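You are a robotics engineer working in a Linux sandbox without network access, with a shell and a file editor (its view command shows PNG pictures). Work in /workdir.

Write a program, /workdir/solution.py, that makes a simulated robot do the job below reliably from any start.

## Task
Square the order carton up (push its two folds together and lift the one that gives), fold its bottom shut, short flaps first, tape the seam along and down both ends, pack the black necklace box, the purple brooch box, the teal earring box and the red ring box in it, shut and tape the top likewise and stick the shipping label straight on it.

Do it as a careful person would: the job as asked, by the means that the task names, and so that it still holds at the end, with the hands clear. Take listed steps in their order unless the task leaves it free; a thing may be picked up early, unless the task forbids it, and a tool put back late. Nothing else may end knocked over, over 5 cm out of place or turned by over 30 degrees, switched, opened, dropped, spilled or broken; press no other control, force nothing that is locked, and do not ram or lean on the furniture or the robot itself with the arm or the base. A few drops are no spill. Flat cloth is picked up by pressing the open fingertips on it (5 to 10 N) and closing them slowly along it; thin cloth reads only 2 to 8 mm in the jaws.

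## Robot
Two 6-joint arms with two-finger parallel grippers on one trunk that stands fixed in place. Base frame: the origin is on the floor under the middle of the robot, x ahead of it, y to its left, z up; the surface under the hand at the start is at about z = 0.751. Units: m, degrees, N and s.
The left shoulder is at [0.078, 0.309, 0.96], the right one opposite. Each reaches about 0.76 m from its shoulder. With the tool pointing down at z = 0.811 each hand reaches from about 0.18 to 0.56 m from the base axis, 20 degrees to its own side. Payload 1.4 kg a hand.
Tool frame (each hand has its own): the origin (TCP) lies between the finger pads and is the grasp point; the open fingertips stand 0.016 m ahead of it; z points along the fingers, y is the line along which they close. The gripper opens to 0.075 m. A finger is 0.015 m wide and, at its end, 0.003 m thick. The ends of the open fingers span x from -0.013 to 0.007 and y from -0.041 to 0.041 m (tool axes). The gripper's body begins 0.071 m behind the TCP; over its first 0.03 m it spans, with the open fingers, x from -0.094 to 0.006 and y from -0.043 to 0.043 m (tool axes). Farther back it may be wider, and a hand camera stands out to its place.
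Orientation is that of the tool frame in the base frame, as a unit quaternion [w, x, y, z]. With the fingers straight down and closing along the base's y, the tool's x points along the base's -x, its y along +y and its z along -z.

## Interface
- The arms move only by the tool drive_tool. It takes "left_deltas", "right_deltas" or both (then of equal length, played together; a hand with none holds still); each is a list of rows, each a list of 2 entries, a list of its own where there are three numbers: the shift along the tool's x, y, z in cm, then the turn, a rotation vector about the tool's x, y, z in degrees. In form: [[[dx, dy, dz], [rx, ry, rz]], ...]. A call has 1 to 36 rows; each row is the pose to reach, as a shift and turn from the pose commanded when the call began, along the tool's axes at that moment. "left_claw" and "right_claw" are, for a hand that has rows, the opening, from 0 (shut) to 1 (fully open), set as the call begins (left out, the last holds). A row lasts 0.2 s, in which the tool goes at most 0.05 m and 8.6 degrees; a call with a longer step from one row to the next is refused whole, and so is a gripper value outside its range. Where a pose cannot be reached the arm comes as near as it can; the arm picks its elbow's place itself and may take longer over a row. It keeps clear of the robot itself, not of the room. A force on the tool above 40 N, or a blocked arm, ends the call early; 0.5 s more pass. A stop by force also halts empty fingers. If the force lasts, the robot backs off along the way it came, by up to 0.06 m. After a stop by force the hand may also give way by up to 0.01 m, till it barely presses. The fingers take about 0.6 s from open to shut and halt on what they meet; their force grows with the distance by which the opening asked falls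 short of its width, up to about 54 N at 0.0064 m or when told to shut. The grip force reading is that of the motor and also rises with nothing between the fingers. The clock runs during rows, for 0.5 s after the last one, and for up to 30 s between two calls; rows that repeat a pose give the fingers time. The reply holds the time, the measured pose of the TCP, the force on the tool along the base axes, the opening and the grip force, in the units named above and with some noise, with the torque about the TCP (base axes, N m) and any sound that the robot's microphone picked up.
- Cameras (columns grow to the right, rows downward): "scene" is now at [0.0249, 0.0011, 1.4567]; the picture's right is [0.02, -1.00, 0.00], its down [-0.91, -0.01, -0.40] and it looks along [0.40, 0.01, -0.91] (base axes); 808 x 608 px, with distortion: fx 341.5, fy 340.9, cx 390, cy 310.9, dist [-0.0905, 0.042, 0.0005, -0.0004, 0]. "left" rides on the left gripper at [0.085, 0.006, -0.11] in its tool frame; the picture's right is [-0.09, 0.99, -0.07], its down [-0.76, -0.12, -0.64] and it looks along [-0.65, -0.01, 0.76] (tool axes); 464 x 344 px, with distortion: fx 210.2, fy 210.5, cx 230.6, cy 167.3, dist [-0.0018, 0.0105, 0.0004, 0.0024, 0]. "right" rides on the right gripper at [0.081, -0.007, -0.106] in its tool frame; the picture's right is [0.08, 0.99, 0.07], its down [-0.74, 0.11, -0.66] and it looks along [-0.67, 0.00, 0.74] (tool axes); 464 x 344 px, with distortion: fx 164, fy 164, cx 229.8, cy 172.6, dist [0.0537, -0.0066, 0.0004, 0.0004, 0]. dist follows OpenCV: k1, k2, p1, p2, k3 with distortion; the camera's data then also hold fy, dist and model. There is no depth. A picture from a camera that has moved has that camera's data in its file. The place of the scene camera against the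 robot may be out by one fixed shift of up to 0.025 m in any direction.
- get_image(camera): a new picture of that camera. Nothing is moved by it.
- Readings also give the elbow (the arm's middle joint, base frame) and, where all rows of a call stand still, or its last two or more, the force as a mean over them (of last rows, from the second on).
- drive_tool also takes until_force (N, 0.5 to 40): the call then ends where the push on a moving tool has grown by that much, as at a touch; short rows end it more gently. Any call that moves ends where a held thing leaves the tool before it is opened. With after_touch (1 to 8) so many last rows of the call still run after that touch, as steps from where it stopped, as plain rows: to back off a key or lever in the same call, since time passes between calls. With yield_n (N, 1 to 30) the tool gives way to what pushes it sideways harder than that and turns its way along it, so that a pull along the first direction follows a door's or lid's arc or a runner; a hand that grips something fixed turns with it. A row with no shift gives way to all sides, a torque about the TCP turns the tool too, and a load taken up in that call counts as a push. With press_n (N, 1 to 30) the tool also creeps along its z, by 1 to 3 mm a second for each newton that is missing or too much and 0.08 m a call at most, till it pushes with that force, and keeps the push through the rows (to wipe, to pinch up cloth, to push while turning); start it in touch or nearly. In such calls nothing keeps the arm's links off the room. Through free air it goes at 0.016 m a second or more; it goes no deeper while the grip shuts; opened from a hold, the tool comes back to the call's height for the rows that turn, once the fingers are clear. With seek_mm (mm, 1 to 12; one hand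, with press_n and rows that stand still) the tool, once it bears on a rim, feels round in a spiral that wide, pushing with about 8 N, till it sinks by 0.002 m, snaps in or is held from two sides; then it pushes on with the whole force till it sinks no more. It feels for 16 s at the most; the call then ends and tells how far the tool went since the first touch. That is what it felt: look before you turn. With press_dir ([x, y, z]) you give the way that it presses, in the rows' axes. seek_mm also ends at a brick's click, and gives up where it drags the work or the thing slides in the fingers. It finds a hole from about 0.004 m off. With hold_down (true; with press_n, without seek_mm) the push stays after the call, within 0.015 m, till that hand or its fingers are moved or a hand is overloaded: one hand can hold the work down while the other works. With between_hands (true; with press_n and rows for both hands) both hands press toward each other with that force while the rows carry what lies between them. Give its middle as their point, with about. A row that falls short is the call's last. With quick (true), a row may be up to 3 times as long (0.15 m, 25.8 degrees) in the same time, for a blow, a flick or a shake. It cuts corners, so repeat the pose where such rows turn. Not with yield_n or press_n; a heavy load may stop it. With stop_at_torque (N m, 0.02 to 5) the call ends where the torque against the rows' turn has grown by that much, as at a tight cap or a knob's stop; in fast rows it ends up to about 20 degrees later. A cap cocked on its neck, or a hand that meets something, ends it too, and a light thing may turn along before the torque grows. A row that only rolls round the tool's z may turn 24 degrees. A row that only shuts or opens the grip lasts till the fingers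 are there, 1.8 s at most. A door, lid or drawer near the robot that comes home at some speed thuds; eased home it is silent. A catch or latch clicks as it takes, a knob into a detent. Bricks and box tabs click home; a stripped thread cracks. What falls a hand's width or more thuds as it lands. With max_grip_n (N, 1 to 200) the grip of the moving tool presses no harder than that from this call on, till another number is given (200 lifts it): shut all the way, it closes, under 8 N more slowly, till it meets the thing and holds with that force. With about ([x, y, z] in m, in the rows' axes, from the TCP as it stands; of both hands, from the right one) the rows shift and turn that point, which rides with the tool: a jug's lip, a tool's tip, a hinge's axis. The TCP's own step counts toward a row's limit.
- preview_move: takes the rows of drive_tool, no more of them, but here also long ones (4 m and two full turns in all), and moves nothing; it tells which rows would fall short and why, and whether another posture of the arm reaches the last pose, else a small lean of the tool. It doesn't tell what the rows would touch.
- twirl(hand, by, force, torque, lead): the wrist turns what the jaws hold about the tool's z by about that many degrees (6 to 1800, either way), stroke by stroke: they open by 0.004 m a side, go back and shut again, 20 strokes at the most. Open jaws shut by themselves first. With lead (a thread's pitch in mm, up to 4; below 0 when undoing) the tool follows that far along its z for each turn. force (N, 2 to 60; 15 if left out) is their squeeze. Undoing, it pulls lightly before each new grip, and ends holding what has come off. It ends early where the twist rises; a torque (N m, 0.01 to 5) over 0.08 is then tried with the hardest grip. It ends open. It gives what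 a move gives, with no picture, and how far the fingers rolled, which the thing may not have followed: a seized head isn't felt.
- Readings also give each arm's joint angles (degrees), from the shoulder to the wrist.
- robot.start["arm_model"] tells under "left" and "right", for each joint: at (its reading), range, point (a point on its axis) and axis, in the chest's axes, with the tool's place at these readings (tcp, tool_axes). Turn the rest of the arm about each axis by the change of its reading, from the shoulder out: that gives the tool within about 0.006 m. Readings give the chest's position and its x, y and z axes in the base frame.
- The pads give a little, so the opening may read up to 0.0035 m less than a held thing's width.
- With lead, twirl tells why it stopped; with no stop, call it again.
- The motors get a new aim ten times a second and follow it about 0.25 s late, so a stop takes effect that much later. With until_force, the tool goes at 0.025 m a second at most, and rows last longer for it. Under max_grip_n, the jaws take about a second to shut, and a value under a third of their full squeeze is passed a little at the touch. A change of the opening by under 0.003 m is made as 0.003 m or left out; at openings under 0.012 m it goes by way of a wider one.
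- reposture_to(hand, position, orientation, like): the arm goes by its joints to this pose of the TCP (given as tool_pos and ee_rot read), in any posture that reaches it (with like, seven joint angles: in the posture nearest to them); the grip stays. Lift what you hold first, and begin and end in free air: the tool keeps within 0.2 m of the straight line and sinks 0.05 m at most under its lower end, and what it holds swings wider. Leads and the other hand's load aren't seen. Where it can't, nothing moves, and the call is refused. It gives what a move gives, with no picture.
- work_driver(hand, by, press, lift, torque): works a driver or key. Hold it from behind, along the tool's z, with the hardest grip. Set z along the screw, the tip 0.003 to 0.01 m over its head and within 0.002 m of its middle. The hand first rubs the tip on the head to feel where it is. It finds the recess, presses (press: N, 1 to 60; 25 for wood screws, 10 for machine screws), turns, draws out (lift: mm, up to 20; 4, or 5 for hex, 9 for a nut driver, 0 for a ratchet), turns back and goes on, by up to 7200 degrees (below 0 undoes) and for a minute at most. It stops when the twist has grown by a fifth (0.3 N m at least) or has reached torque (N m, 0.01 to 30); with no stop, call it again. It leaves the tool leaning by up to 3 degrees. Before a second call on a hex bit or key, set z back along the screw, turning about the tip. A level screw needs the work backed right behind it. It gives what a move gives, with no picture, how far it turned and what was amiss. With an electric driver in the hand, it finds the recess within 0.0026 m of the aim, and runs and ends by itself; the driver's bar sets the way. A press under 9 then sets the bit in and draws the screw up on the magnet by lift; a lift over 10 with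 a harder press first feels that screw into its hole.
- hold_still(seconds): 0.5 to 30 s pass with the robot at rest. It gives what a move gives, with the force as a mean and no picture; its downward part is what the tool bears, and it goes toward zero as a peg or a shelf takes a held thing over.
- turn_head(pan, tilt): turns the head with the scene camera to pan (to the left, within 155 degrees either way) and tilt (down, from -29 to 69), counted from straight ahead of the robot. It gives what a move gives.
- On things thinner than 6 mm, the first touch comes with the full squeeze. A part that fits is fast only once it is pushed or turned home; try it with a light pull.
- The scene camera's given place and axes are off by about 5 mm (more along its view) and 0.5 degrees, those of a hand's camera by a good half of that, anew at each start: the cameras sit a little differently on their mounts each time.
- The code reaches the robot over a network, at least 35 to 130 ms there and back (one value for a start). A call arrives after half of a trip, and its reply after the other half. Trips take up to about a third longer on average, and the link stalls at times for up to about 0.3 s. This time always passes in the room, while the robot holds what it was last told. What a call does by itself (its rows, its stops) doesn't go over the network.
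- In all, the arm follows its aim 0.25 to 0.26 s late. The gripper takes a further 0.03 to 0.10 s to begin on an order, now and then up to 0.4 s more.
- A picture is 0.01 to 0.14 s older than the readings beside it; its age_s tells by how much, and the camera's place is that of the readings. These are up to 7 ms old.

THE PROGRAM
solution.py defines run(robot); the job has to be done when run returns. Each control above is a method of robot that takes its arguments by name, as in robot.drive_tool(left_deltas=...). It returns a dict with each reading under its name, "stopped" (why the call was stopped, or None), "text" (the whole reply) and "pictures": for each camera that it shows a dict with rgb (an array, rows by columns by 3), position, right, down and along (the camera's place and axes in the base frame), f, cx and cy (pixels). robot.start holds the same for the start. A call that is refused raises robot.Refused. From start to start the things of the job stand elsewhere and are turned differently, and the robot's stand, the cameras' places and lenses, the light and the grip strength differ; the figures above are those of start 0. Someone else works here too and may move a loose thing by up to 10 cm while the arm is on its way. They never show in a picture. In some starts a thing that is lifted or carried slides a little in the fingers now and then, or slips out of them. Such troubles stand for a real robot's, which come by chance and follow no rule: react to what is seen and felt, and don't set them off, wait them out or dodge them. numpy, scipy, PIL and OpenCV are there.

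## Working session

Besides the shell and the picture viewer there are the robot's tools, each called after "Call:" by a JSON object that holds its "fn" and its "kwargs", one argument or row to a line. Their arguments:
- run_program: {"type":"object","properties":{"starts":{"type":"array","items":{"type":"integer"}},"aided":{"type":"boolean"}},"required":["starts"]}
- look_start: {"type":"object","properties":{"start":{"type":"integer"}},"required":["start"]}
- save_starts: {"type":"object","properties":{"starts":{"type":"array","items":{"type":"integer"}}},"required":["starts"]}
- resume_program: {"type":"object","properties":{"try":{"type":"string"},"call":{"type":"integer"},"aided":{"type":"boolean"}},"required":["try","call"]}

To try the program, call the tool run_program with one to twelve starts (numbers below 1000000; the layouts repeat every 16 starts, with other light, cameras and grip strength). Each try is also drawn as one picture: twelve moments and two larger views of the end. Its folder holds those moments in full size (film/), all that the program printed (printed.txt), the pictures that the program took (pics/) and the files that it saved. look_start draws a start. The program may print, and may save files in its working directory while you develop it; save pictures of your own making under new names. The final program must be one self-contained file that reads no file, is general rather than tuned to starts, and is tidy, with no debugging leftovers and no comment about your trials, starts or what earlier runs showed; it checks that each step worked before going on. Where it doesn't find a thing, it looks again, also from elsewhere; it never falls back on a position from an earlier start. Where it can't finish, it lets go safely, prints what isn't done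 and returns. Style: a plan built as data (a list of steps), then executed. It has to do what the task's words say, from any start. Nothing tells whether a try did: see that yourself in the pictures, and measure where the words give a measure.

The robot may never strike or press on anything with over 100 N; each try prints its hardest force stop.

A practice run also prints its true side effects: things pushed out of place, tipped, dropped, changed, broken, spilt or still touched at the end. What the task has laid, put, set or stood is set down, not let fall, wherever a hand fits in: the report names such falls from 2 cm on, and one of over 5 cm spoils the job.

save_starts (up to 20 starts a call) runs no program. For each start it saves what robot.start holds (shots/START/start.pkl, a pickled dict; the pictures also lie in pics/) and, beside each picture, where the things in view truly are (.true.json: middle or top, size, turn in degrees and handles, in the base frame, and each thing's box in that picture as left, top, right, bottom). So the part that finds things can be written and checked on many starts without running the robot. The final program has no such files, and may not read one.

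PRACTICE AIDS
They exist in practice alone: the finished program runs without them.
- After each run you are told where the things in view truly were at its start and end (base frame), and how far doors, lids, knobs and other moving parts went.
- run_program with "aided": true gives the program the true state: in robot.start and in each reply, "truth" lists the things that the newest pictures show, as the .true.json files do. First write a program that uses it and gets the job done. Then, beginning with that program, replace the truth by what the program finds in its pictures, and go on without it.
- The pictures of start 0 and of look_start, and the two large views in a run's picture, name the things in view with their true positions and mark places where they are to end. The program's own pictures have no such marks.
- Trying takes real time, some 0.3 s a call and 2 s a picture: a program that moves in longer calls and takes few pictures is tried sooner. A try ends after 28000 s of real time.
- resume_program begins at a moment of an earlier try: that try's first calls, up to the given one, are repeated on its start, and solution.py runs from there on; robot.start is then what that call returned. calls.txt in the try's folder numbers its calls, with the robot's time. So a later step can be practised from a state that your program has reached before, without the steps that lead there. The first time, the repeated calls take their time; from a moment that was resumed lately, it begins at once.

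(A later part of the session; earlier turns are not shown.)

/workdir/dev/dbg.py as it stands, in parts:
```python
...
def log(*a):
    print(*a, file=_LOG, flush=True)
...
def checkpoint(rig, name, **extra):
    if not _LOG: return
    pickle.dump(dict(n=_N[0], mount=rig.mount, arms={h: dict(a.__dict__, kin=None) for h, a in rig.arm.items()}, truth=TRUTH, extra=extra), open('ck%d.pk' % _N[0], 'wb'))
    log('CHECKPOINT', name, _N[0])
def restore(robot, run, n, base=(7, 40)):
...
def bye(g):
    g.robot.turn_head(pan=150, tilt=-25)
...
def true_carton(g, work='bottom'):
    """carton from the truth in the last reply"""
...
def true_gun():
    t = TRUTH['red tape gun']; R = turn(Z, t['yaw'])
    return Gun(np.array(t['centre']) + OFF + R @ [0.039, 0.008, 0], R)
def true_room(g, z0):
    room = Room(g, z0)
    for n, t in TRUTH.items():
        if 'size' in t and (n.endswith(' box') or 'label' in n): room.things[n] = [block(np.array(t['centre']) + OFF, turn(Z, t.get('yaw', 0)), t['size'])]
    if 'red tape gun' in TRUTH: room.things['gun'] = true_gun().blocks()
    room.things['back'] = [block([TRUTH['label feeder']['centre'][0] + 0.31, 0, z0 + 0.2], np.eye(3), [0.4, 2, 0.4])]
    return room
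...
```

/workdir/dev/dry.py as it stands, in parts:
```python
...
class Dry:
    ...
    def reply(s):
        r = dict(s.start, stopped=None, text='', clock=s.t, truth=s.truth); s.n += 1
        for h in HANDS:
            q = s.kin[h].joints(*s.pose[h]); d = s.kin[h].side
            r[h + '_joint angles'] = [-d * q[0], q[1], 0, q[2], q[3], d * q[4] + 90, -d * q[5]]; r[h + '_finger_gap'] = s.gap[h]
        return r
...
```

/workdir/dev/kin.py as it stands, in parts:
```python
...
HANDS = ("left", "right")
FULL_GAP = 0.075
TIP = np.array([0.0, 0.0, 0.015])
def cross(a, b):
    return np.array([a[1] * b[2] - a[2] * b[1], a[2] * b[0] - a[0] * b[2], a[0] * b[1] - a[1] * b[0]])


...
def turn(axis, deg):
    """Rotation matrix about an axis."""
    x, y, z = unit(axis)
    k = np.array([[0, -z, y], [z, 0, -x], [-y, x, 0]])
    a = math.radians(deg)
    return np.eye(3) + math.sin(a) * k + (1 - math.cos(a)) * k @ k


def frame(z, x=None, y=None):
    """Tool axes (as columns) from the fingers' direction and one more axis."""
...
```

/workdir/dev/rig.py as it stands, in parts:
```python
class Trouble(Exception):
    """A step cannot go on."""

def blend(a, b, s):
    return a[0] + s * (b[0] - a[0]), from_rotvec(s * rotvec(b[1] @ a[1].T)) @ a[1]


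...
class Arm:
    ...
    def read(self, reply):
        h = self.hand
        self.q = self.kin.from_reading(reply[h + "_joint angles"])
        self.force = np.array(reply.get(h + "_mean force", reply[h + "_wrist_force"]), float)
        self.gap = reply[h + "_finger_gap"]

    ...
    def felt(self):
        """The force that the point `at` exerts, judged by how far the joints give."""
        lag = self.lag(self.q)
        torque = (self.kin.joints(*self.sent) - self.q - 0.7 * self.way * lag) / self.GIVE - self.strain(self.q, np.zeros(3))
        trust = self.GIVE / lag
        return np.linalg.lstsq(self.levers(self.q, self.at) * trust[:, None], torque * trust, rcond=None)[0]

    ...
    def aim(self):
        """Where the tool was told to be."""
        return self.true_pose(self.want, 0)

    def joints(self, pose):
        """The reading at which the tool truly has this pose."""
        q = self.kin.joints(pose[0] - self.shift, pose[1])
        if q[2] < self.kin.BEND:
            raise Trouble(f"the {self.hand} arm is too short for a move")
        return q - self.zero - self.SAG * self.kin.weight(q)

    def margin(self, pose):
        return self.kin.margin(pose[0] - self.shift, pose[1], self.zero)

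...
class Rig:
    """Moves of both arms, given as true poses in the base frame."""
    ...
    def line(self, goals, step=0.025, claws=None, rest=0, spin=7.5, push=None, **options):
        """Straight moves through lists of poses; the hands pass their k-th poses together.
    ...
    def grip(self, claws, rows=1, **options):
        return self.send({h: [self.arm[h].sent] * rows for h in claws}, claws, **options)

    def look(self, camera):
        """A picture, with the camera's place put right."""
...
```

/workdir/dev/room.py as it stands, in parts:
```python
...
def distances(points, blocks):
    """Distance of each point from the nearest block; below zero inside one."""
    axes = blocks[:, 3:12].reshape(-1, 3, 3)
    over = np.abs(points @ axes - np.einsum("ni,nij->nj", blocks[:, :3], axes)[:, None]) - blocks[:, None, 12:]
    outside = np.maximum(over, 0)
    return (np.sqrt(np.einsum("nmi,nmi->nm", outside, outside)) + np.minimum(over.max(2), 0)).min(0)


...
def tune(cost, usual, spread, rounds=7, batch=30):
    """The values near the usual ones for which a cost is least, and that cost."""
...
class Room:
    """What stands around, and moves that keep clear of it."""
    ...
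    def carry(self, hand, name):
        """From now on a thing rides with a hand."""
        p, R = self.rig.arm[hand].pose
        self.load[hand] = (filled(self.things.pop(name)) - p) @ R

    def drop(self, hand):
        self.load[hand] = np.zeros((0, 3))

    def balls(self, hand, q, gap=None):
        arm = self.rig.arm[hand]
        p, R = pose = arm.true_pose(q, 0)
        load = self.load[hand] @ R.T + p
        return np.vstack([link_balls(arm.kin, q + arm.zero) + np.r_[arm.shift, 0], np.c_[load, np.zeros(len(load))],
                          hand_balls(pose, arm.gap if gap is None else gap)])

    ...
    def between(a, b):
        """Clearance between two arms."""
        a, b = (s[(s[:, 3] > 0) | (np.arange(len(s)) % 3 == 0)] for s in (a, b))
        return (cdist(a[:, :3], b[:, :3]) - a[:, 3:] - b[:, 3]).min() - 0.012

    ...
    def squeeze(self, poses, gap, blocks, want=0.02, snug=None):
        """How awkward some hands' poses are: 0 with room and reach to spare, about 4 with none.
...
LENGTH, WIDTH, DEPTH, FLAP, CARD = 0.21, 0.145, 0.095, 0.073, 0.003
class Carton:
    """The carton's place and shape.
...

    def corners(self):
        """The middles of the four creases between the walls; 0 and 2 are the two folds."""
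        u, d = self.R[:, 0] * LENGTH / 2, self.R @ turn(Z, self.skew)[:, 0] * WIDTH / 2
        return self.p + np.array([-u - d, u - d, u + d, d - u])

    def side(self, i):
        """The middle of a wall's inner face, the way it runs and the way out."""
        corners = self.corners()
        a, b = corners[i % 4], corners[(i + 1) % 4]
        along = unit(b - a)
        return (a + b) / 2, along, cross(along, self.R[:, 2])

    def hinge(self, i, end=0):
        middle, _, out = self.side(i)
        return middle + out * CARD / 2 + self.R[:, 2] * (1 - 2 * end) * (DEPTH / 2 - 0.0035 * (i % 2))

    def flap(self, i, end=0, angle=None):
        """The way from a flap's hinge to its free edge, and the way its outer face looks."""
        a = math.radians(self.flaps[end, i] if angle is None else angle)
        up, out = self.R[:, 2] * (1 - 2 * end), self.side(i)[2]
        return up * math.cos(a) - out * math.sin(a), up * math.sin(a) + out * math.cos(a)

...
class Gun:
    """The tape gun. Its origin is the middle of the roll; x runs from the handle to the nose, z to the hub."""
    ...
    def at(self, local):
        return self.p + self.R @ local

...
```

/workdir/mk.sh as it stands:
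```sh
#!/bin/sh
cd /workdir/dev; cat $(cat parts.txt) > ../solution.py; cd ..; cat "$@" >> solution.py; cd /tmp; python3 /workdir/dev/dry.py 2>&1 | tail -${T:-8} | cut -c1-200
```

View /workdir/v/m.png

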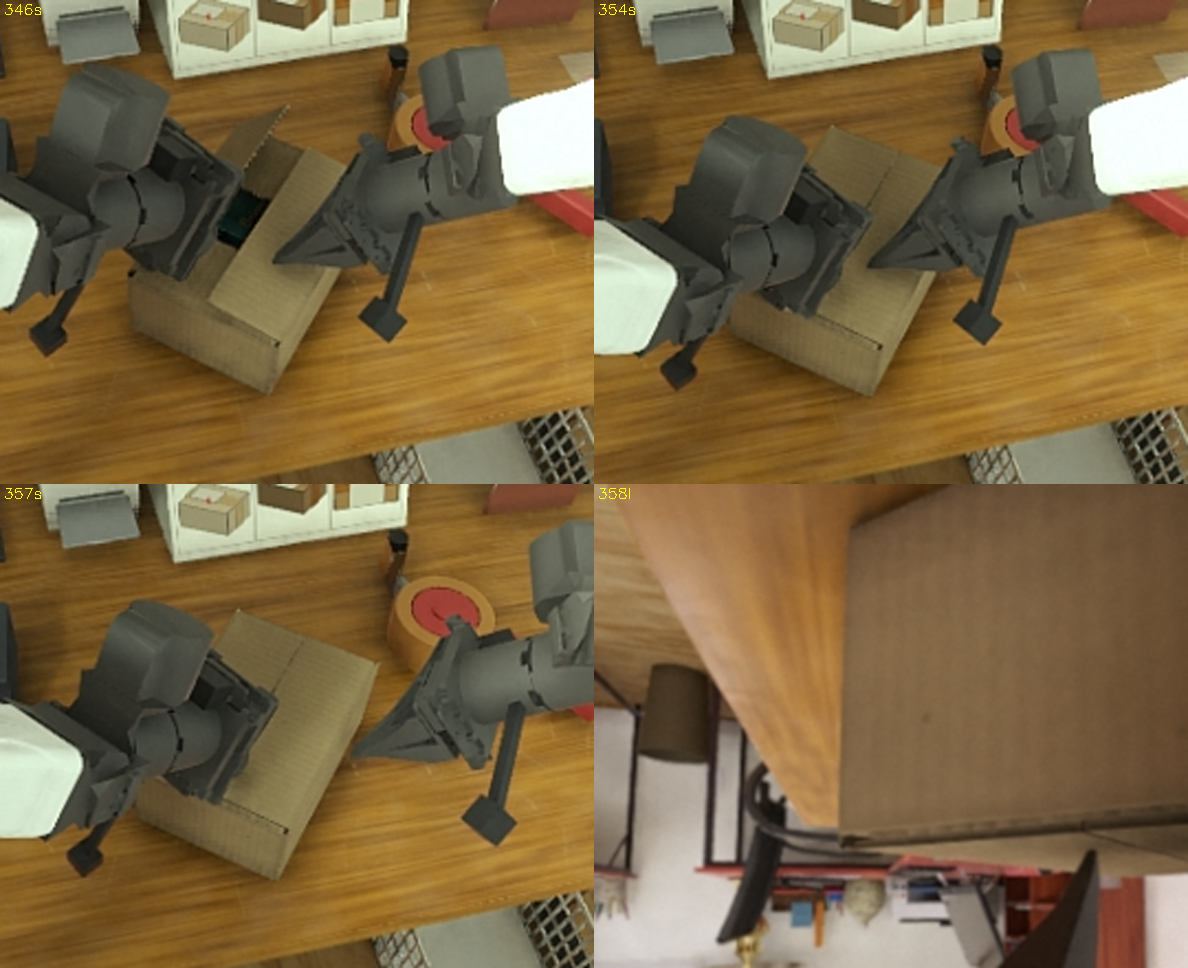

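```bash
cd /workdir && cat > dev/job.py <<'EOF'


# ---------------------------------------------------------------- the job's state and common moves

DOWN = frame(-Z, x=-X)
LEVEL = np.array([1.0, 1.0, 0.0])
NONE = np.zeros(3)
PARK = {"left": np.array([25.0, 0, 95, 70, 0, 0]), "right": np.array([-45.0, 0, 95, 70, 0, 0])}
WORK_YAW = -55.0


def bearing(v):
    return math.degrees(math.atan2(v[1], v[0]))


def raised(pose, by):
    return pose[0] + by * Z, pose[1]


def backed(pose, by):
    return pose[0] - by * pose[1][:, 2], pose[1]


def leaning(way, pitch):
    """Axes of a hand that points down and, by some degrees, along a level direction."""
    return turn(cross(way, Z), pitch) @ frame(-Z, x=-way)


def touch(point, toward, R, gap=0.0):
    """The pose in which the fingertips' foremost corner in a direction lies at a point."""
    n = np.tanh(8 * toward @ R)
    return point - R @ [0.0075 * n[0] - 0.0005, (gap / 2 + 0.003) * n[1], TIP[2]], R


class Job:
    """The robot, what it knows of the room, and the moves that all steps share."""

    def __init__(self, robot):
        self.rig = Rig(robot)
        self.arm = self.rig.arm
        self.room = self.carton = self.gun = self.gun_home = self.bench = None

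    def move(self, goals, **options):
        """Straight moves, given as poses by hand or as a list of such."""
        if isinstance(goals, list):
            goals = {h: [g[h] for g in goals] for h in goals[0]}
        stopped = self.rig.line(goals, **options)
        if stopped:
            raise Trouble(f"a move was stopped ({stopped})")

    def go(self, hand, goal, gap=None):
        self.room.go(hand, goal, None if gap is None else gap / FULL_GAP)

    def jaws(self, hands, gap, **options):
        self.rig.grip({h: gap / FULL_GAP for h in ([hands] if isinstance(hands, str) else hands)}, **options)

    def bear(self, **forces):
        """Change what the hands push with, where they are."""
        self.move({h: self.arm[h].aim for h in forces}, rest=2, push=forces)

    def park(self, *hands):
        for hand in hands or HANDS:
            if np.abs(self.arm[hand].want - PARK[hand]).max() > 3:
                self.go(hand, PARK[hand])

    def heard(self, sound):
        return sound in self.rig.reply["text"].partition("heard")[2].partition("\n")[0]

    def expect(self, carton):
        self.carton = carton
        self.room.things["carton"] = carton.blocks()
        return carton
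EOF
cat > dev/flaps.py <<'EOF'


# ---------------------------------------------------------------- shifting the carton and folding its flaps

STRADDLE = 0.04


def shift_carton(job, place, yaw):
    """Draw the open carton to a place by one of its long flaps."""
    room = job.room
    goal = np.array([*place, yaw])
    for _ in range(4):
        c = job.carton
        now = np.array([*c.p[:2], bearing(c.R[:, 0])])
        if (np.abs(goal - now) < [0.012, 0.015, 4]).all():
            return

        def hold(hand, side, way, x, s, up=0.0):
            m = c.moved(*(now + s * (goal - now)))
            along = m.side(side)[1] * way
            return {hand: (m.hinge(side) + (FLAP - 0.013 + up) * Z + x[1] * along, leaning(along, x[0]))}

        blocks = room.blocks(["carton"])
        plans = [(*tune(lambda x: sum(room.squeeze(hold(*how, x, s, up), 0.04, blocks) for s, up in ((0, 0), (0, 0.045), (1, 0), (1, 0.045))),
                        [pitch, 0], [18, 0.015], 3, 12), how)
                 for how, pitch in ((("left", 2, -1), 35), (("right", 0, 1), 0), (("right", 0, -1), 0))]
        x, _, how = min(plans, key=lambda plan: plan[1])
        job.go(how[0], hold(*how, x, 0, 0.045)[how[0]], 0.04)
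        job.move(hold(*how, x, 0), step=0.02)
        job.jaws(how[0], 0)
        job.move([hold(*how, x, s, 0.004) for s in np.linspace(0, 1, 7)] + [hold(*how, x, 1)], step=0.02)
        job.jaws(how[0], 0.025)
        job.move(hold(*how, x, 1, 0.045))
        job.expect(c.moved(*goal))
        job.park(how[0])
        see_carton(job)
    raise Trouble("the carton does not stay where it is put")


def fold_short_flaps(job):
    """Both hands bend the short flaps well past flat, so that they stay down most of the way."""
    room, c = job.room, job.carton
    sides, most = {"left": 3, "right": 1}, {"left": 138, "right": 130}

    def finger(hand, x, angle, r, off=0.0):
        angle = min(angle, most[hand])
        (run, face), (_, along, out) = c.flap(sides[hand], 0, angle), c.side(sides[hand])
        lean, aside, roll = x[:3] + np.interp(angle, [60, most[hand]], [0, 1]) * x[3:6]
        R = turn(along, lean) @ turn(out, aside) @ turn(Z, roll) @ frame(-Z, x=out)
        return touch(c.hinge(sides[hand]) + r * run + (CARD / 2 + off) * face + x[6] * along, -face, R)

    def fingers(*where):
        return {h: finger(h, x, *where) for h, x in plan.items()}

    ready, blocks, plan = (0, 0.09, 0.015), room.blocks(["carton"]), {}
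    keys = [(k, c.folded(0, k[0], 0, k[0]).blocks()) for k in (ready, (0, 0.058), (90, 0.05), (130, 0.05))]
    for hand, usual in (("left", [38, 0, 0, -5, 0, 0, 0]), ("right", [18, 22, -60, -5, -5, 0, 0])):
        plan[hand], cost = tune(lambda x: sum(room.squeeze({**fingers(*k), hand: finger(hand, x, *k)}, 0, blocks, snug=b) for k, b in keys),
                             usual, [8, 10, 20, 6, 6, 10, 0.012], 6, 20)
        log('short', hand, plan[hand], cost)
    for hand in HANDS:
        job.go(hand, fingers(*ready)[hand], 0)
    job.move([fingers(0, 0.058, 0.015), fingers(0, 0.058)], step=0.02)
    angles = np.r_[8:46:7.5, 55:140:9]
    job.move([fingers(a, np.interp(a, [0, 90], [0.058, 0.05])) for a in angles], step=0.02,
             push={h: [-c.flap(i, 0, a)[1] * 3.5 * min(1, a / 15) for a in angles] for h, i in sides.items()})
    job.move(fingers(120, 0.05), push={h: NONE for h in HANDS})
    job.move([fingers(a, 0.05) for a in (100, 80, 60, 45)] + [fingers(*ready)], step=0.02)
    job.expect(c.folded(0, 70, 0, 70))
    job.park()
    if see_carton(job, flaps=True).flaps[0, 1::2].min() < 52:
        raise Trouble("a short flap has not stayed down")


def trap_short_flaps(job):
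    """The right hand holds both short flaps flat while the left twists the far long flap over them."""
    room, c = job.room, job.carton
    u, v = c.R[:, 0], c.R[:, 1]

    def pinch(x, angle, off=0.0):
        return c.hinge(2) + (FLAP - 0.014 + off) * c.flap(2, 0, angle)[0] + x[1] * u, turn(u, angle) @ leaning(u, x[0])

    def bar(x, up):
        R = turn(u, x[3]) @ leaning(u, -35)
        return c.p + (DEPTH / 2 - 0.011 + up) * Z - 0.05 * u + x[2] * v - R @ [-0.008, 0, TIP[2]], R

    blocks, near_flap = room.blocks(["carton"]), c.blocks()[4:5]
    x, cost = tune(lambda x: sum(room.squeeze({"left": pinch(x, a, off), "right": bar(x, up)}, 0, blocks, snug=near_flap)
                              for a, off, up in ((0, 0.045, 0.09), (34, 0, 0))), [65, -0.075, 0, 16], [8, 0.006, 0.004, 4], 4, 15)
    log('trap', x, cost)
    job.go("left", pinch(x, 0, 0.045), 0.034)
    job.move({"left": pinch(x, 0)})
    job.jaws("left", 0)
    job.go("right", bar(x, 0.09), 0)
    job.move({"right": [bar(x, 0.04), bar(x, 0)]}, step=0.01, push={"right": [NONE, -2 * Z]})
    job.move({"left": [pinch(x, a) for a in (5, 10, 15, 20, 27, 34)]}, push={"left": -4 * Z})
    job.move({"right": bar(x, 0.09)}, push={"right": NONE})
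    job.expect(c.folded(0, 85, 34, 85))
    job.park("right")
    job.move({"left": [pinch(x, a) for a in (42, 51, 60)]})
    job.move({"left": [pinch(x, 45), pinch(x, 30)]}, step=0.008, push={"left": NONE})
    job.jaws("left", 0.025)
    job.move({"left": pinch(x, 30, 0.04)})
    job.expect(c.folded(0, 85, 30, 85))
    job.park()
    flaps = see_carton(job, flaps=True).flaps[0]
    if flaps[2] < 20 or flaps[1::2].min() < 76:
        raise Trouble("the far long flap does not hold the short ones down")


def fold_long_flaps(job):
    """Fold both long flaps flat. The left hand ends up holding them, a finger on each."""
    room, c = job.room, job.carton
    u, v = c.R[:, 0], c.R[:, 1]

    def on_flap(side, R, along, angle, r, off=0.0):
        run, face = c.flap(side, 0, angle)
        return touch(c.hinge(side) + r * run + (CARD / 2 + off) * face + along * u, -face, R)

    def near(x, *where):
        return on_flap(0, turn(u, x[0]) @ turn(Z, x[1]) @ leaning(u, x[2]), -0.005, *where)

    def far(x, *where):
        return on_flap(2, turn(u, -x[3]) @ turn(Z, x[4]) @ leaning(u, x[5]), -0.005, *where)

    def astride(x, angle, r, off=0.0):
        run, face = c.flap(2, 0, angle)
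        R = turn(Z, x[7]) @ leaning(u, x[6])
        return c.hinge(2) + r * run + (CARD / 2 + off) * face - 0.048 * u - R @ [0.007, STRADDLE / 2, TIP[2]], R

    blocks = room.blocks(["carton"])
    keys = [(left, a, b, c.folded(a[0], 90, b[0], 90).blocks()) for left, a, b in (
        (far, (0, 0.09, 0.02), (30, 0.08, 0.02)), (far, (45, 0.054), (50, 0.052)), (far, (90, 0.046), (85, 0.046)),
        (astride, (90, 0.046), (46, 0.085, 0.02)), (astride, (90, 0.046), (90, 0.054)))]
    x, cost = tune(lambda x: sum(room.squeeze({"left": left(x, *b), "right": near(x, *a)}, {"left": STRADDLE * (left is astride), "right": 0},
                                           blocks, snug=shape) for left, a, b, shape in keys),
                [42, 0, -8, 15, 10, 42, 52, -5], [8, 15, 10, 8, 12, 10, 10, 10], 5, 20)
    log('long', x, cost)
    rest = c.flaps[0, 2]
    job.go("left", far(x, rest, 0.08, 0.02), 0)
    job.go("right", near(x, c.flaps[0, 0], 0.09, 0.02), 0)
    job.move([{"left": far(x, rest, 0.056, off), "right": near(x, c.flaps[0, 0], 0.06, off)} for off in (0.02, 0)])
    more = NONE
    for a, b in ((14, 42), (28, 48), (43, 54), (58, 62), (75, 74), (90, 86)):
        force = more - 5 * c.flap(0, 0, a)[1]
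        job.move({"left": far(x, b, 0.06 - b / 6500), "right": near(x, a, 0.06 - a / 6500)}, step=0.007,
                 push={"right": force, "left": -0.8 * force * LEVEL - 4 * Z})
        more = np.clip(more + job.arm["right"].felt - force, -2.5, 2.5)
    pin = near(x, 90, 0.046)
    job.move({"left": [far(x, 65, 0.05), far(x, 46, 0.055), far(x, 46, 0.085, 0.02)], "right": pin}, step=0.015,
             push={"left": [NONE] * 3, "right": [-9 * Z] * 3})
    job.move({"left": [astride(x, 46, 0.085, 0.02)] * 3 + [astride(x, 46, 0.055)]}, step=0.012, claws={"left": STRADDLE / FULL_GAP})
    angles = (55, 65, 75, 83, 90)
    job.move({"left": [astride(x, a, 0.054) for a in angles]}, step=0.007, push={"left": [-c.flap(2, 0, a)[1] * (a - 46) / 9 for a in angles]})
    job.bear(left=-14 * Z, right=NONE)
    job.move({"right": [raised(pin, 0.015), near(x, 90, -0.02, 0.05)]})
    job.expect(c.folded(90, 90, 90, 90))
    job.park("right")
    if see_carton(job, flaps=True).flaps[0, ::2].min() < 82:
        raise Trouble("a long flap has got away")
EOF
cat > dev/tape.py <<'EOF'


# ---------------------------------------------------------------- taping

GUN_GRASP = np.array([-0.078, -0.025, -0.008]), turn(Y, -25) @ frame(-Z, x=X)
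GUN_WEIGHT, HOLD_DOWN = 4.0, 20.0

# The roller's way: along the seam from its middle, height over the lid, the gun's tilt,
# the push along and up, and the length of a row.
UP_THE_FIRST_END = [(-0.121, -0.055, 85, 0, 0, 0.01), (-0.121, -0.055, 85, 2.5, 0, 0.01), (-0.121, -0.055, 85, 4.7, 0, 0.01),
                    (-0.121, -0.055, 85, 4.7, 0.5, 0.01), (-0.121, -0.006, 85, 4.7, 0.8, 0.005), (-0.119, 0.003, 85, 3.5, 0, 0.003),
                    (-0.116, 0.0085, 85, 2.5, -2, 0.003), (-0.105, 0.012, 85, 0.8, -4.5, 0.003), (-0.008, 0.012, 80, 0.4, -5, 0.007)]
ALONG_THE_REST = [(0.095, 0.012, 48, 0.3, -4.7, 0.01), (0.108, 0.012, 38, 0.3, -3, 0.004), (0.126, 0.012, 34, 0.8, 0, 0.004),
                  (0.130, 0, 32, 0.3, -0.5, 0.004), (0.126, -0.012, 30, 0, -0.5, 0.004)]
DOWN_THE_OTHER_END = [(0.12, -0.012, 30, -2.5, -0.3, 0.006), (0.12, -0.012, 30, -5, -0.3, 0.006), (0.12, -0.068, 30, -5, -0.6, 0.005)]


def take_gun(job):
    room, arm = job.room, job.arm["right"]
    for _ in range(4):
        gun = job.gun
        poses = [(gun.at(GUN_GRASP[0]), turn(Z, askew) @ gun.R @ GUN_GRASP[1]) for askew in range(35)]
        pose = max(poses, key=lambda p: min(3, arm.margin(p), arm.margin(raised(p, 0.07))))
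        job.go("right", raised(pose, 0.07), 0.06)
        if np.linalg.norm(see_gun(job).at(GUN_GRASP[0]) - pose[0]) < 0.005:
            break
    job.move({"right": pose}, step=0.015)
    job.jaws("right", 0, rows=4, max_grip_n=200)
    if not 0.018 < arm.gap < 0.028:
        raise Trouble("the tape gun's handle is not between the fingers")
    arm.weight, arm.weight_at = GUN_WEIGHT, GUN_GRASP[1].T @ ([-0.005, -0.012, 0] - GUN_GRASP[0])
    room.carry("right", "gun")
    job.move({"right": raised(pose, 0.1)}, step=0.015)


def tape_seam(job):
    """Roll the tape up one end, along the seam and down the other end, and cut it there."""
    room, c, left, right = job.room, job.carton, job.arm["left"], job.arm["right"]
    way, across, lid = -c.R[:, 0], c.R[:, 1], c.p + (DEPTH / 2 + 0.002) * Z
    held = see_held_gun(job)
    right.at = held.at(Gun.ROLLER)

    def roller(s, z, tilt, *_):
        nose = turn(across, tilt) @ -way
        R = np.c_[nose, cross(nose, across), -across] @ held.R.T
        return lid + s * way + z * Z - R @ right.at, R

    def roll(rows):
        for row in rows:
            job.move({"right": roller(*row)}, step=row[5], push={"right": row[3] * way + row[4] * Z})
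            p, R = right.pose; d = p + R @ right.at - lid; a = (R @ held.R)[:, 0]
            log('   roller s %.0f c %.0f z %.0f tilt %.0f' % (1000 * d @ way, 1000 * d @ across, 1000 * d[2], math.degrees(math.atan2(-a[2], -a @ way))), 'F', np.round([right.felt @ way, right.felt @ across, right.felt[2]], 1))

    def beside(x):
        return touch(lid + 0.056 * across + x[2] * way, -Z, turn(Z, x[0]) @ leaning(-across, x[1]) @ turn(Z, x[3]))

    cut = (0.12, -0.068, 54)
    swept = np.vstack([room.balls("right", right.joints(roller(*row)))
                       for row in (UP_THE_FIRST_END[-1], (0.04, 0.012, 65), *ALONG_THE_REST[::2], DOWN_THE_OTHER_END[-1], cut)])
    blocks = room.blocks(["carton"])

    def hindrance(x):
        cost = room.squeeze({"left": beside(x)}, 0, blocks, snug=c.blocks())
        return cost + (8 if cost > 8 else 4 * max(0, 1 - room.between(room.balls("left", left.joints(beside(x)), 0), swept) / 0.015) ** 2)

    x, cost = tune(hindrance, [45, 62, 0.01, 0], [15, 8, 0.015, 15], 5, 15)
    log('beside', x, cost)
    job.go("right", roller(-0.15, -0.055, 85))
    job.bear(left=-HOLD_DOWN * Z)
    roll(UP_THE_FIRST_END)
    job.rig.look('scene'); job.rig.look('right')
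    job.bear(left=NONE, right=-6 * Z)
    job.move({"left": [raised(left.aim, 0.015), raised(beside(x), 0.015), beside(x)]}, step=0.015, claws={"left": 0})
    job.bear(left=-9 * Z)
    roll(ALONG_THE_REST)
    job.bear(left=2 * way - HOLD_DOWN * Z)
    roll(DOWN_THE_OTHER_END)
    job.rig.look('scene')
    for tilt in (42, 50, 57):
        roll([(*cut[:2], tilt, -3.5, 0, 0.006)])
        if job.heard("snap"):
            break
    roll([(0.15, -0.06, tilt, 0, 0, 0.008)])
    job.bear(left=NONE)
    job.move({"left": (left.aim[0] + 0.04 * (Z + across), left.aim[1])})
    roll([(0.16, 0.05, tilt, 0, 0, 0.025)])
    right.at = TIP


def put_gun_back(job):
    room, arm, home = job.room, job.arm["right"], job.gun_home
    held = see_held_gun(job)
    middle = np.array([-0.039, 0, 0])
    poses = [(home.at(middle) - R @ held.at(middle), R) for R in (turn(Z, askew) @ home.R @ held.R.T for askew in range(25))]
    pose = max(poses, key=lambda p: min(3, arm.margin(p), arm.margin(raised(p, 0.07))))
    job.go("right", raised(pose, 0.07))
    job.move({"right": raised(pose, 0.004)}, step=0.015)
    arm.weight = 0.0
    job.move({"right": pose}, rest=1)
    job.jaws("right", 0.045)
    room.drop("right")
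    job.move({"right": raised(pose, 0.07)})
    job.gun = Gun(pose[0] + pose[1] @ held.p, pose[1] @ held.R)
    see_gun(job)
    job.park()
EOF
python3 - <<'EOF'
s=open('/workdir/dev/room.py').read()
s=s.replace('''    def corners(self):
        """The middles''','''    def moved(self, x, y, yaw):
        return Carton([x, y, self.p[2]], turn(Z, yaw - bearing(self.R[:, 0])) @ self.R, self.skew, self.flaps)

    def folded(self, *angles):
        return Carton(self.p, self.R, self.skew, [angles, self.flaps[1]])

    def corners(self):
        """The middles''')
open('/workdir/dev/room.py','w').write(s)
EOF
cat > dev/truesight.py <<'EOF'

WORK = ['top']
def is_dry(job): return hasattr(type(getattr(job.rig.robot, '_r', job.rig.robot)), 'DRY')
def see_carton(job, **k):
    job.rig.look('scene')
    if is_dry(job): return job.carton
    c = true_carton(job.rig, WORK[0])
    if c.R[1, 0] > 0 and c.R[2, 2] > 0.9: c = Carton(c.p, c.R @ turn(Z, 180), c.skew, c.flaps[:, [2, 3, 0, 1]])
    log('  carton', c.p, '%.1f' % bearing(c.R[:, 0]), c.skew, c.flaps[0])
    return job.expect(c)
def see_gun(job):
    job.rig.look('right'); job.gun = true_gun(); job.room.things['gun'] = job.gun.blocks(); return job.gun
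def see_held_gun(job):
    job.rig.look('right')
    return Gun(-GUN_GRASP[1].T @ GUN_GRASP[0], GUN_GRASP[1].T)
def resumed(robot, run, n, base=(7, 40), boxes=True):
    g, ex = restore(robot, run, n, base); job = Job.__new__(Job); job.rig = g; job.arm = g.arm
    job.room = true_room(g, ex['z0'])
    if not boxes: job.room.things = {k: v for k, v in job.room.things.items() if not k.endswith('box') or 'gift' in k}
    if 'c' in ex: job.expect(Carton(**ex['c']))
    job.gun = job.gun_home = true_gun()
    return job
def mark(job, name): checkpoint(job.rig, name, z0=job.room.level, c=job.carton.__dict__)
EOF
cat > dev/exp37.py <<'EOF'
def run(robot):
    job = resumed(robot, 46, 303, boxes=False); job.carton = Carton([0.425, -0.257, 0.791], turn(Z, -69)); job.expect(see_carton(job))
    job.jaws(HANDS, 0.04, max_grip_n=200)
    for f, a in ((shift_carton, ([0.46, -0.2], WORK_YAW)), (fold_short_flaps, ()), (trap_short_flaps, ()), (fold_long_flaps, ()), (take_gun, ()), (tape_seam, ()), (put_gun_back, ())):
        t = time.process_time(); f(job, *a); mark(job, f.__name__ + ' %.1f' % (time.process_time() - t))
    see_carton(job)
    bye(job.rig)
EOF
T=30 ./mk.sh dev/job.py dev/flaps.py dev/tape.py dev/truesight.py dev/exp37.py
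```

```text
short left [38.  0.  0. -5.  0.  0.  0.] 0.0
short right [ 26.393  30.634 -54.176   1.175  -8.13    1.253   0.019] 2.584948288160442
trap [82.643 -0.069  0.005 15.285] 0.1760518104542752
long [ 47.935   9.014  -9.054  14.636   3.719  48.411  53.392 -14.052] 0.0
Traceback (most recent call last):
  File "/workdir/dev/dry.py", line 32, in <module>
    r = Dry(int(sys.argv[1]) if len(sys.argv) > 1 else 3); run(r); print('dry ok: %d calls, %.0f s' % (r.n, r.t))
                                                           ~~~^^^
  File "/workdir/solution.py", line 1388, in run
    t = time.process_time(); f(job, *a); mark(job, f.__name__ + ' %.1f' % (time.process_time() - t))
                             ~^^^^^^^^^
  File "/workdir/solution.py", line 1285, in take_gun
    raise Trouble("the tape gun's handle is not between the fingers")
<run_path>.Trouble: the tape gun's handle is not between the fingers
```

```bash
cd /workdir && python3 - <<'EOF'
import re
s=open('dev/rig.py').read()
s=s.replace('''def blend(a, b, s):''','''def check(fine, otherwise):
    if not fine:
        raise Trouble(otherwise)


def blend(a, b, s):''')
open('dev/rig.py','w').write(s)
s=open('dev/flaps.py').read()
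s=s.replace('''    if see_carton(job, flaps=True).flaps[0, 1::2].min() < 52:
        raise Trouble("a short flap has not stayed down")''','''    check(see_carton(job, flaps=True).flaps[0, 1::2].min() > 52, "a short flap has not stayed down")''')
s=s.replace('''    if flaps[2] < 20 or flaps[1::2].min() < 76:
        raise Trouble("the far long flap does not hold the short ones down")''','''    check(flaps[2] > 20 and flaps[1::2].min() > 76, "the far long flap does not hold the short ones down")''')
s=s.replace('''    if see_carton(job, flaps=True).flaps[0, ::2].min() < 82:
        raise Trouble("a long flap has got away")''','''    check(see_carton(job, flaps=True).flaps[0, ::2].min() > 82, "a long flap has got away")''')
s=re.sub(r"\n *log\('(short|trap|long)'.*","",s).replace(', cost = tune',', _ = tune')
open('dev/flaps.py','w').write(s)
s=open('dev/tape.py').read()
s=s.replace('''    if not 0.018 < arm.gap < 0.028:
        raise Trouble("the tape gun's handle is not between the fingers")''','''    check(0.018 < arm.gap < 0.028, "the tape gun's handle is not between the fingers")''')
s=re.sub(r"\n *log\('(beside)'.*","",s).replace(', cost = tune',', _ = tune')
open('dev/tape.py','w').write(s)
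EOF
cat >> dev/dbg.py <<'EOF'
import sys
_tune, _squeeze, _WHY = tune, Room.squeeze, [None]
def tune(cost, usual, spread, *a, **k):
    x, c = _tune(cost, usual, spread, *a, **k); _WHY[0] = []
    if c > 0.7: cost(x)
    why, _WHY[0] = _WHY[0], None; f = sys._getframe(1)
    log('  tune', f.f_code.co_name, '[' + ' '.join('%.3g' % v if abs(v) < 1 else '%.0f' % v for v in np.round(x, 3)) + ']', '%.1f' % c, ' '.join('%d:%s' % (i, w) for i, w in enumerate(why) if w))
    return x, c
def _why(room, poses, gap, blocks, want=0.02, snug=None):
    c = _squeeze(room, poses, gap, blocks, want, snug)
    if _WHY[0] is not None:
        s, sh = [], []
        for h, pose in poses.items() if c > 0.4 else ():
            m = room.rig.arm[h].margin(pose)
            if m < 9: s.append('%sm%.0f' % (h[0], m))
            if m <= 0: continue
            b = room.balls(h, room.rig.arm[h].joints(pose), gap[h] if isinstance(gap, dict) else gap); sh.append(b)
            d = (distances(b[:, :3], blocks) - b[:, 3]).min()
            if d < 0.7 * want: s.append('%s>%s%.0f' % (h[0], min(room.things, key=lambda n: abs((distances(b[:, :3], np.array(room.things[n])) - b[:, 3]).min() - d))[:5], 1000 * d))
            if snug is not None:
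                back = TIP[2] - (b[:, :3] - pose[0]) @ pose[1][:, 2]; e = np.clip(np.abs(back) / 4 - 0.007, -0.005, 0.012) + b[:, 3] - distances(b[:, :3], snug); i = e.argmax()
                if e[i] > 0.003: s.append('%ssnug%.0f@%.0f' % (h[0], 1000 * (distances(b[i:i + 1, :3], snug)[0] - b[i, 3]), 1000 * back[i]))
        if len(sh) == 2 and room.between(*sh) < 0.018: s.append('arms%.0f' % (1000 * room.between(*sh)))
        _WHY[0].append(','.join(s))
    return c
Room.squeeze = _why
if not _LOG:
    def check(fine, otherwise):
        if not fine: log('  (check:', otherwise + ')')
EOF
T=30 ./mk.sh dev/job.py dev/flaps.py dev/tape.py dev/truesight.py dev/exp37.py | grep -v roller; T=100 ./mk.sh dev/job.py dev/flaps.py dev/tape.py dev/truesight.py dev/exp37.py | grep tune
```

```text
  tune shift_carton [-5 0.003] 0.0 
  tune fold_short_flaps [38 0 0 -5 0 0 0] 0.0 
  tune fold_short_flaps [26 31 -54 1 -8 1 0.019] 2.6 3:rsnug0@67
  tune trap_short_flaps [83 -0.069 0.005 15] 0.2 
  tune fold_long_flaps [48 9 -9 15 4 48 53 -14] 0.0 
  (check: the tape gun's handle is not between the fingers)
  tune tape_seam [48 63 0.011 -2] 0.0 
dry ok: 100 calls, 158 s
  tune shift_carton [64 0.014] 0.1 
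  tune shift_carton [0 0] 0.0 
  tune shift_carton [-5 0.003] 0.0 
  tune fold_short_flaps [38 0 0 -5 0 0 0] 0.0 
  tune fold_short_flaps [26 31 -54 1 -8 1 0.019] 2.6 3:rsnug0@67
  tune trap_short_flaps [83 -0.069 0.005 15] 0.2 
  tune fold_long_flaps [48 9 -9 15 4 48 53 -14] 0.0 
  tune tape_seam [48 63 0.011 -2] 0.0 
```

Call:
{"fn": "resume_program", "kwargs": {
  "try": "046_start3",
  "call": 303,
  "aided": true
}}

```text
start 3: the program crashed; ended at 570 s after 49 calls; force stops 0; side effects: order carton right top is still touched; order carton front top is still touched; picture: runs/051_start3/film.png
truly, at the start (base frame, m): order carton middle [0.466, -0.13, 0.746], turned -87.0 degrees; black necklace box middle [0.392, 0.201, 0.759], turned -120.0 degrees; order carton inside top [0.424, -0.132, 0.82], turned -87.0 degrees; purple brooch box middle [0.351, 0.082, 0.761], turned -90.0 degrees; teal earring box middle [0.457, 0.096, 0.76], turned -101.0 degrees; red ring box middle [0.498, 0.204, 0.765], turned -83.0 degrees; shipping label middle [0.595, 0.101, 0.82], turned -95.0 degrees; order carton left bottom flap middle [0.384, -0.101, 0.752], turned to 0.0 degrees (shut 90.0, open 0.0); order carton front bottom flap middle [0.382, -0.133, 0.746], turned to 0.0 degrees (shut 90.0, open 0.0); order carton left wall middle [0.465, -0.097, 0.752], turned to 2.0 degrees (shut 90.0, open 0.0); order carton back bottom flap middle [0.389, -0.278, 0.755], turned to 0.0 degrees (shut 90.0, open 0.0); order carton back wall middle [0.473, -0.274, 0.755], turned to 178.0 degrees (shut 90.0, open 0.0); order carton left top flap middle [0.545, -0.093, 0.752], turned to 0.0 degrees (shut 90.0, open 0.0); order carton front top flap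 middle [0.55, -0.126, 0.746], turned to 0.0 degrees (shut 90.0, open 0.0); order carton back top flap middle [0.557, -0.271, 0.755], turned to 0.0 degrees (shut 90.0, open 0.0); label feeder middle [0.621, 0.098, 0.782], turned -95.0 degrees
truly, at the end (base frame, m): order carton middle [0.434, -0.208, 0.794], turned 132.0 degrees; teal earring box middle [0.548, -0.183, 0.766], turned -142.0 degrees; red ring box middle [0.511, -0.225, 0.771], turned 128.0 degrees; shipping label middle [0.592, 0.126, 0.82], turned -123.0 degrees; order carton right top flap middle [0.437, -0.102, 0.815], turned to 128.4 degrees (shut 90.0, open 0.0); order carton right wall middle [0.419, -0.08, 0.794], turned to 91.3 degrees (shut 90.0, open 0.0); order carton front top flap middle [0.432, -0.21, 0.878], turned to -4.7 degrees (shut 90.0, open 0.0); order carton back top flap middle [0.533, -0.122, 0.874], turned to 27.9 degrees (shut 90.0, open 0.0); order carton back wall middle [0.546, -0.111, 0.794], turned to 88.7 degrees (shut 90.0, open 0.0); order carton left top flap middle [0.538, -0.21, 0.84], turned to 86.6 degrees (shut 90.0, open 0.0); order carton left wall middle [0.562, -0.238, 0.794], turned to 91.3 degrees (shut 90.0, open 0.0); label feeder middle [0.621, 0.098, 0.782], turned -95.0 degrees; red tape gun middle [0.559, -0.454, 0.774], turned 34.0 degrees
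truly, parts that move: order carton left bottom flap turns from 90 (shut) to 0 (open) degrees: 0 at the start, 0 to 90 on the way, 89.9 at the end; order carton front bottom flap turns from 90 (shut) to 0 (open) degrees: 0 at the start, 0 to 90.3 on the way, 90.3 at the end; order carton left wall turns from 90 (shut) to 0 (open) degrees: 2 at the start, 2 to 91.3 on the way, 91.3 at the end; order carton back bottom flap turns from 90 (shut) to 0 (open) degrees: 0 at the start, 0 to 90.3 on the way, 90.2 at the end; order carton back wall turns from 90 (shut) to 0 (open) degrees: 178 at the start, 88.7 to 178 on the way, 88.7 at the end; order carton left top flap turns from 90 (shut) to 0 (open) degrees: 0 at the start, -0.5 to 128.4 on the way, 86.6 at the end; order carton front top flap turns from 90 (shut) to 0 (open) degrees: 0 at the start, -4.8 to 10.6 on the way, -4.7 at the end; order carton back top flap turns from 90 (shut) to 0 (open) degrees: 0 at the start, -0.9 to 60 on the way, 27.9 at the end
Traceback (most recent call last):
  File "solution.py", line 1414, in run
    t = time.process_time(); f(job, *a); mark(job, f.__name__ + ' %.1f' % (time.process_time() - t))
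                             ~^^^^^^^^^
  File "solution.py", line 1283, in fold_long_flaps
    check(see_carton(job, flaps=True).flaps[0, ::2].min() > 82, "a long flap has got away")
    ~~~~~^^^^^^^^^^^^^^^^^^^^^^^^^^^^^^^^^^^^^^^^^^^^^^^^^^^^^^^^^^^^^^^^^^^^^^^^^^^^^^^^^^
  File "solution.py", line 141, in check
    raise Trouble(otherwise)
<run_path>.Trouble: a long flap has got away
```

```bash
cd /workdir && ./lg 200 170 | grep -v -E '^#.*g[0-9.]+ *$|^PIC [0-9a-z]* *$'
```

```text
/workdir/runs/051_start3/
PIC 304s C[0.368,-0.286,0.794] y111 t90 ftf=-1.5 gun[0.559,-0.454,0.774] y34 t0 kbf=90 ktf=-1 label[0.592,0.126,0.82] y-123 t0 lbf=90 lw=87 rtf=1.3
  carton [ 0.432 -0.256  0.791] -68.5 92.7 [-1.5 -0.5 -0.9  1.3]
  tune shift_carton [64 0.014] 0.0 
  tune shift_carton [0 0] 0.0 
  tune shift_carton [-10 -0.002] 0.0 
#308 t=486 r[365 -284 898] e[0 1 -1] f[0 0 0] g2.0  ftf=-1.1
#309 t=488 r[397 -247 897] e[-5 -2 -2] f[0 0 0] g2.0  C[0.4,-0.25,0.794] y124 t90 ftf=0
PIC 313s fbf=90
  carton [ 0.456 -0.205  0.791] -55.9 92.7 [ 0.5 -0.5 -0.9  1.3]
CHECKPOINT shift_carton 0.3 313
  tune fold_short_flaps [38 0 0 -5 0 0 0] 0.0 
  tune fold_short_flaps [11 27 -83 -5 -18 -4 -0.025] 0.1 
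#314 t=498 l[379 -95 936] e[3 -4 4] f[0 0 -1] g0.0  kw=93 rw=87
#316 t=502 l[383 -103 897] e[-2 1 -3] f[0 0 1] g0.0 r[492 -321 901] e[0 -1 -4] f[0 0 1] g0.0  ltf=1.6
#317 t=506 l[415 -146 816] e[0 -2 0] f[-1 2 -2] g0.0 r[469 -280 820] e[-4 -5 -1] f[2 -1 -2] g0.0  C[0.399,-0.248,0.794] y124 t90 ltf=128 rtf=137
#318 t=506 l[423 -156 832] e[2 -6 4] f[-1 1 0] g0.0 r[466 -271 829] e[-5 0 1] f[1 0 -1] g0.0  ltf=116 rtf=114
#319 t=509 l[377 -92 931] e[0 -1 -1] f[-1 1 1] g0.0 r[501 -331 935] e[-1 0 -2] f[-1 0 2] g0.0  ltf=66 rtf=71
  carton [ 0.455 -0.204  0.791] -55.9 92.7 [ 0.3 66.5 -0.9 71.3]
CHECKPOINT fold_short_flaps 1.7 322
  tune trap_short_flaps [78 -0.076 0.002 12] 0.4 
#325 t=522 l[471 -96 898] e[0 1 0] f[1 -1 -1] g2.0  C[0.398,-0.249,0.794] y124 t90 ktf=0
#326 t=525 r[424 -165 934] e[-2 0 -1] f[0 0 1] g0.0  ktf=1
#327 t=527 r[425 -158 862] e[-1 7 17] f[1 0 -5] g0.0  ktf=0 ltf=83 rtf=78
#328 t=529 l[445 -116 890] e[1 -1 2] f[-2 1 -3] g2.0  C[0.396,-0.243,0.794] y125 t90 ktf=33 ltf=92 lw=91 rtf=93
#329 t=530 r[426 -162 933] e[-1 3 -2] f[0 -1 1] g0.0  ltf=87 rtf=83
#330 t=533 r[266 -511 1017] e[0 1 -1] f[0 0 1] g0.0  C[0.396,-0.242,0.794] y125 t90
#331 t=534 l[428 -126 870] e[-1 -1 1] f[-1 1 -4] g2.0  C[0.394,-0.241,0.794] y124 t90 ktf=60 ltf=88 rtf=87
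#332 t=536 l[447 -113 891] e[0 0 1] f[1 -1 -1] g2.0  C[0.392,-0.241,0.794] y124 t90 ktf=31 ltf=87 rtf=82
#333 t=537 l[447 -113 891] e[0 0 1] f[1 -1 -1] g25.0  ktf=27 ltf=86 rtf=81
  carton [ 0.451 -0.2    0.791] -55.9 88.7 [ 0.3 86.5 27.  81.1]
CHECKPOINT trap_short_flaps 1.0 336
  tune fold_long_flaps [43 11 -3 13 7 47 56 -14] 0.0 
#340 t=553 l[493 -161 892] e[10 6 -2] f[-4 -3 -4] g0.0 r[379 -234 900] e[-4 -2 -4] f[5 4 -2] g0.0  C[0.392,-0.242,0.794] y124 t90 ftf=10 ktf=28 ltf=87
#341 t=554 l[493 -161 891] e[13 8 2] f[-6 -4 -4] g0.0 r[377 -231 881] e[-17 -5 -16] f[7 6 -3] g0.0  C[0.393,-0.24,0.794] y124 t90 ftf=11 ktf=30 rtf=82
#342 t=556 l[488 -166 887] e[10 4 2] f[-7 -3 -3] g0.0 r[384 -223 871] e[-20 -2 -18] f[7 5 -1] g0.0  C[0.405,-0.231,0.794] y122 t90 ftf=7 ktf=54 ltf=88 rtf=86
#343 t=557 l[436 -185 864] e[-39 -13 -14] f[0 -1 -2] g0.0 r[422 -214 883] e[8 2 3] f[1 1 1] g0.0  C[0.442,-0.212,0.794] y129 t90 ftf=0 ktf=28 ltf=87 rtf=82
#344 t=558 l[456 -169 843] e[-16 5 -25] f[1 0 -1] g0.0 r[416 -215 861] e[-4 2 -5] f[-1 -1 1] g0.0  C[0.441,-0.209,0.794] y129 t90 ftf=1.3 rtf=86
#345 t=559 l[467 -160 833] e[-2 17 -27] f[0 1 0] g0.0 r[400 -222 836] e[-21 -4 -18] f[0 -1 0] g0.0  C[0.441,-0.203,0.794] y127 t90 rtf=92
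#346 t=561 l[473 -173 926] e[0 1 -2] f[0 1 1] g0.0 r[391 -227 821] e[-30 -9 -33] f[0 0 -1] g0.0  rtf=81
#347 t=563 l[432 -140 890] e[-1 1 -3] f[0 0 0] g40.0  ftf=-1
#348 t=566 l[415 -138 837] e[-5 12 -18] f[0 -1 -4] g40.0  C[0.434,-0.208,0.794] y132 t90 ftf=-3.9 rtf=113
#349 t=567 l[411 -135 828] e[-9 14 -26] f[-1 1 -11] g39.8 r[412 -218 842] e[-8 0 -12] f[-1 -1 2] g0.0  ftf=-5 rtf=128
  carton [ 0.487 -0.159  0.791] -47.9 88.7 [ -4.7  86.6  27.9 128.4]
```

```bash
cd /workdir && python3 - <<'EOF'
s=open('dev/flaps.py').read()
s=s.replace('''return c.p + (DEPTH / 2 - 0.011 + up) * Z - 0.05 * u''','''return c.p + (DEPTH / 2 - 0.008 + up) * Z - 0.054 * u''')
s=s.replace('''for a, off, up in ((0, 0.045, 0.09), (34, 0, 0))), [65, -0.075, 0, 16], [8, 0.006, 0.004, 4], 4, 15)''','''for a, off, up in ((0, 0.045, 0.09), (34, 0, 0))) + room.squeeze({"left": pinch(x, 70)}, 0, blocks),
                [78, -0.08, 0, 14], [5, 0.003, 0.004, 4], 4, 15)''')
s=s.replace('''push={"right": [NONE, -2 * Z]})
''','''push={"right": [NONE, -2 * Z]})
    job.bear(right=np.clip(job.arm["right"].felt[2], -5.5, -1) * Z)
''')
s=s.replace('(42, 51, 60)]})','(42, 51, 60, 70)]})').replace('[pinch(x, 45), pinch(x, 30)]','[pinch(x, 52), pinch(x, 36)]').replace('pinch(x, 30, 0.04)','pinch(x, 36, 0.04)').replace('c.folded(0, 85, 30, 85)','c.folded(0, 85, 34, 85)')
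a=s.index('    keys = [(left, a, b, c.folded'); b=s.index('    pin = near(')
s=s[:a]+'''    keys = [(left, a, b, c.folded(a[0], 90, b[0], 90).blocks()) for left, a, b in (
        (far, (0, 0.012, 0.02), (30, 0.08, 0.02)), (far, (0, 0.06), (90, 0.046)), (far, (90, 0.046), (90, 0.046)),
        (astride, (90, 0.046), (46, 0.085, 0.02)), (astride, (90, 0.046), (90, 0.054)))]
    x, _ = tune(lambda x: sum(room.squeeze({"left": left(x, *b), "right": near(x, *a)}, {"left": STRADDLE * (left is astride), "right": 0},
                                           blocks, snug=shape) for left, a, b, shape in keys),
                [42, 0, -8, 15, 10, 42, 52, -5], [8, 15, 10, 8, 12, 10, 10, 10], 5, 20)
    job.go("left", far(x, c.flaps[0, 2], 0.08, 0.02), 0)
    job.go("right", near(x, 0, 0.02, 0.025), 0)
    job.move([{"left": far(x, c.flaps[0, 2], 0.056, off), "right": near(x, 0, 0.012, off)} for off in (0.02, 0)])

    def fold(hand, finger, side, angles, backing):
        more = NONE
        for angle in angles:
            force = more - min(5, 2 + (angle - c.flaps[0, side]) / 6) * c.flap(side, 0, angle)[1]
            other, = set(HANDS) - {hand}
            job.move({hand: finger(x, angle, 0.06 - angle / 6500), other: job.arm[other].aim}, step=0.007,
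                     push={hand: force, other: backing - 0.7 * force * LEVEL})
            more = np.clip(more + job.arm[hand].felt - force, -2.5, 2.5)

    fold("left", far, 2, (48, 62, 76, 90), NONE)
    job.move({"left": far(x, 90, 0.046), "right": [near(x, 0, 0.012, 0.006), near(x, min(0, c.flaps[0, 0]), 0.06, 0.004)]}, step=0.015,
             push={"left": -10 * Z, "right": [NONE] * 2})
    fold("right", near, 0, (14, 28, 43, 58, 75, 90), -10 * Z)
'''+s[b:]
open('dev/flaps.py','w').write(s)
EOF
cat > dev/exp37.py <<'EOF'
def run(robot):
    job = resumed(robot, 51, 322, boxes=False)
    try:
      for f, a in ((trap_short_flaps, ()), (fold_long_flaps, ()), (take_gun, ()), (tape_seam, ()), (put_gun_back, ())):
        t = time.process_time(); f(job, *a); mark(job, f.__name__ + ' %.1f' % (time.process_time() - t))
      see_carton(job)
    except Trouble as e: log('TROUBLE', e)
    bye(job.rig)
EOF
T=100 ./mk.sh dev/job.py dev/flaps.py dev/tape.py dev/truesight.py dev/exp37.py | grep -v roller
```

```text
  tune trap_short_flaps [74 -0.079 0.004 14] 0.1 
  tune fold_long_flaps [45 -0.458 -10 9 11 47 49 -11] 0.0 
  (check: the tape gun's handle is not between the fingers)
  tune tape_seam [49 63 0.01 -8] 0.0 
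dry ok: 87 calls, 134 s
```

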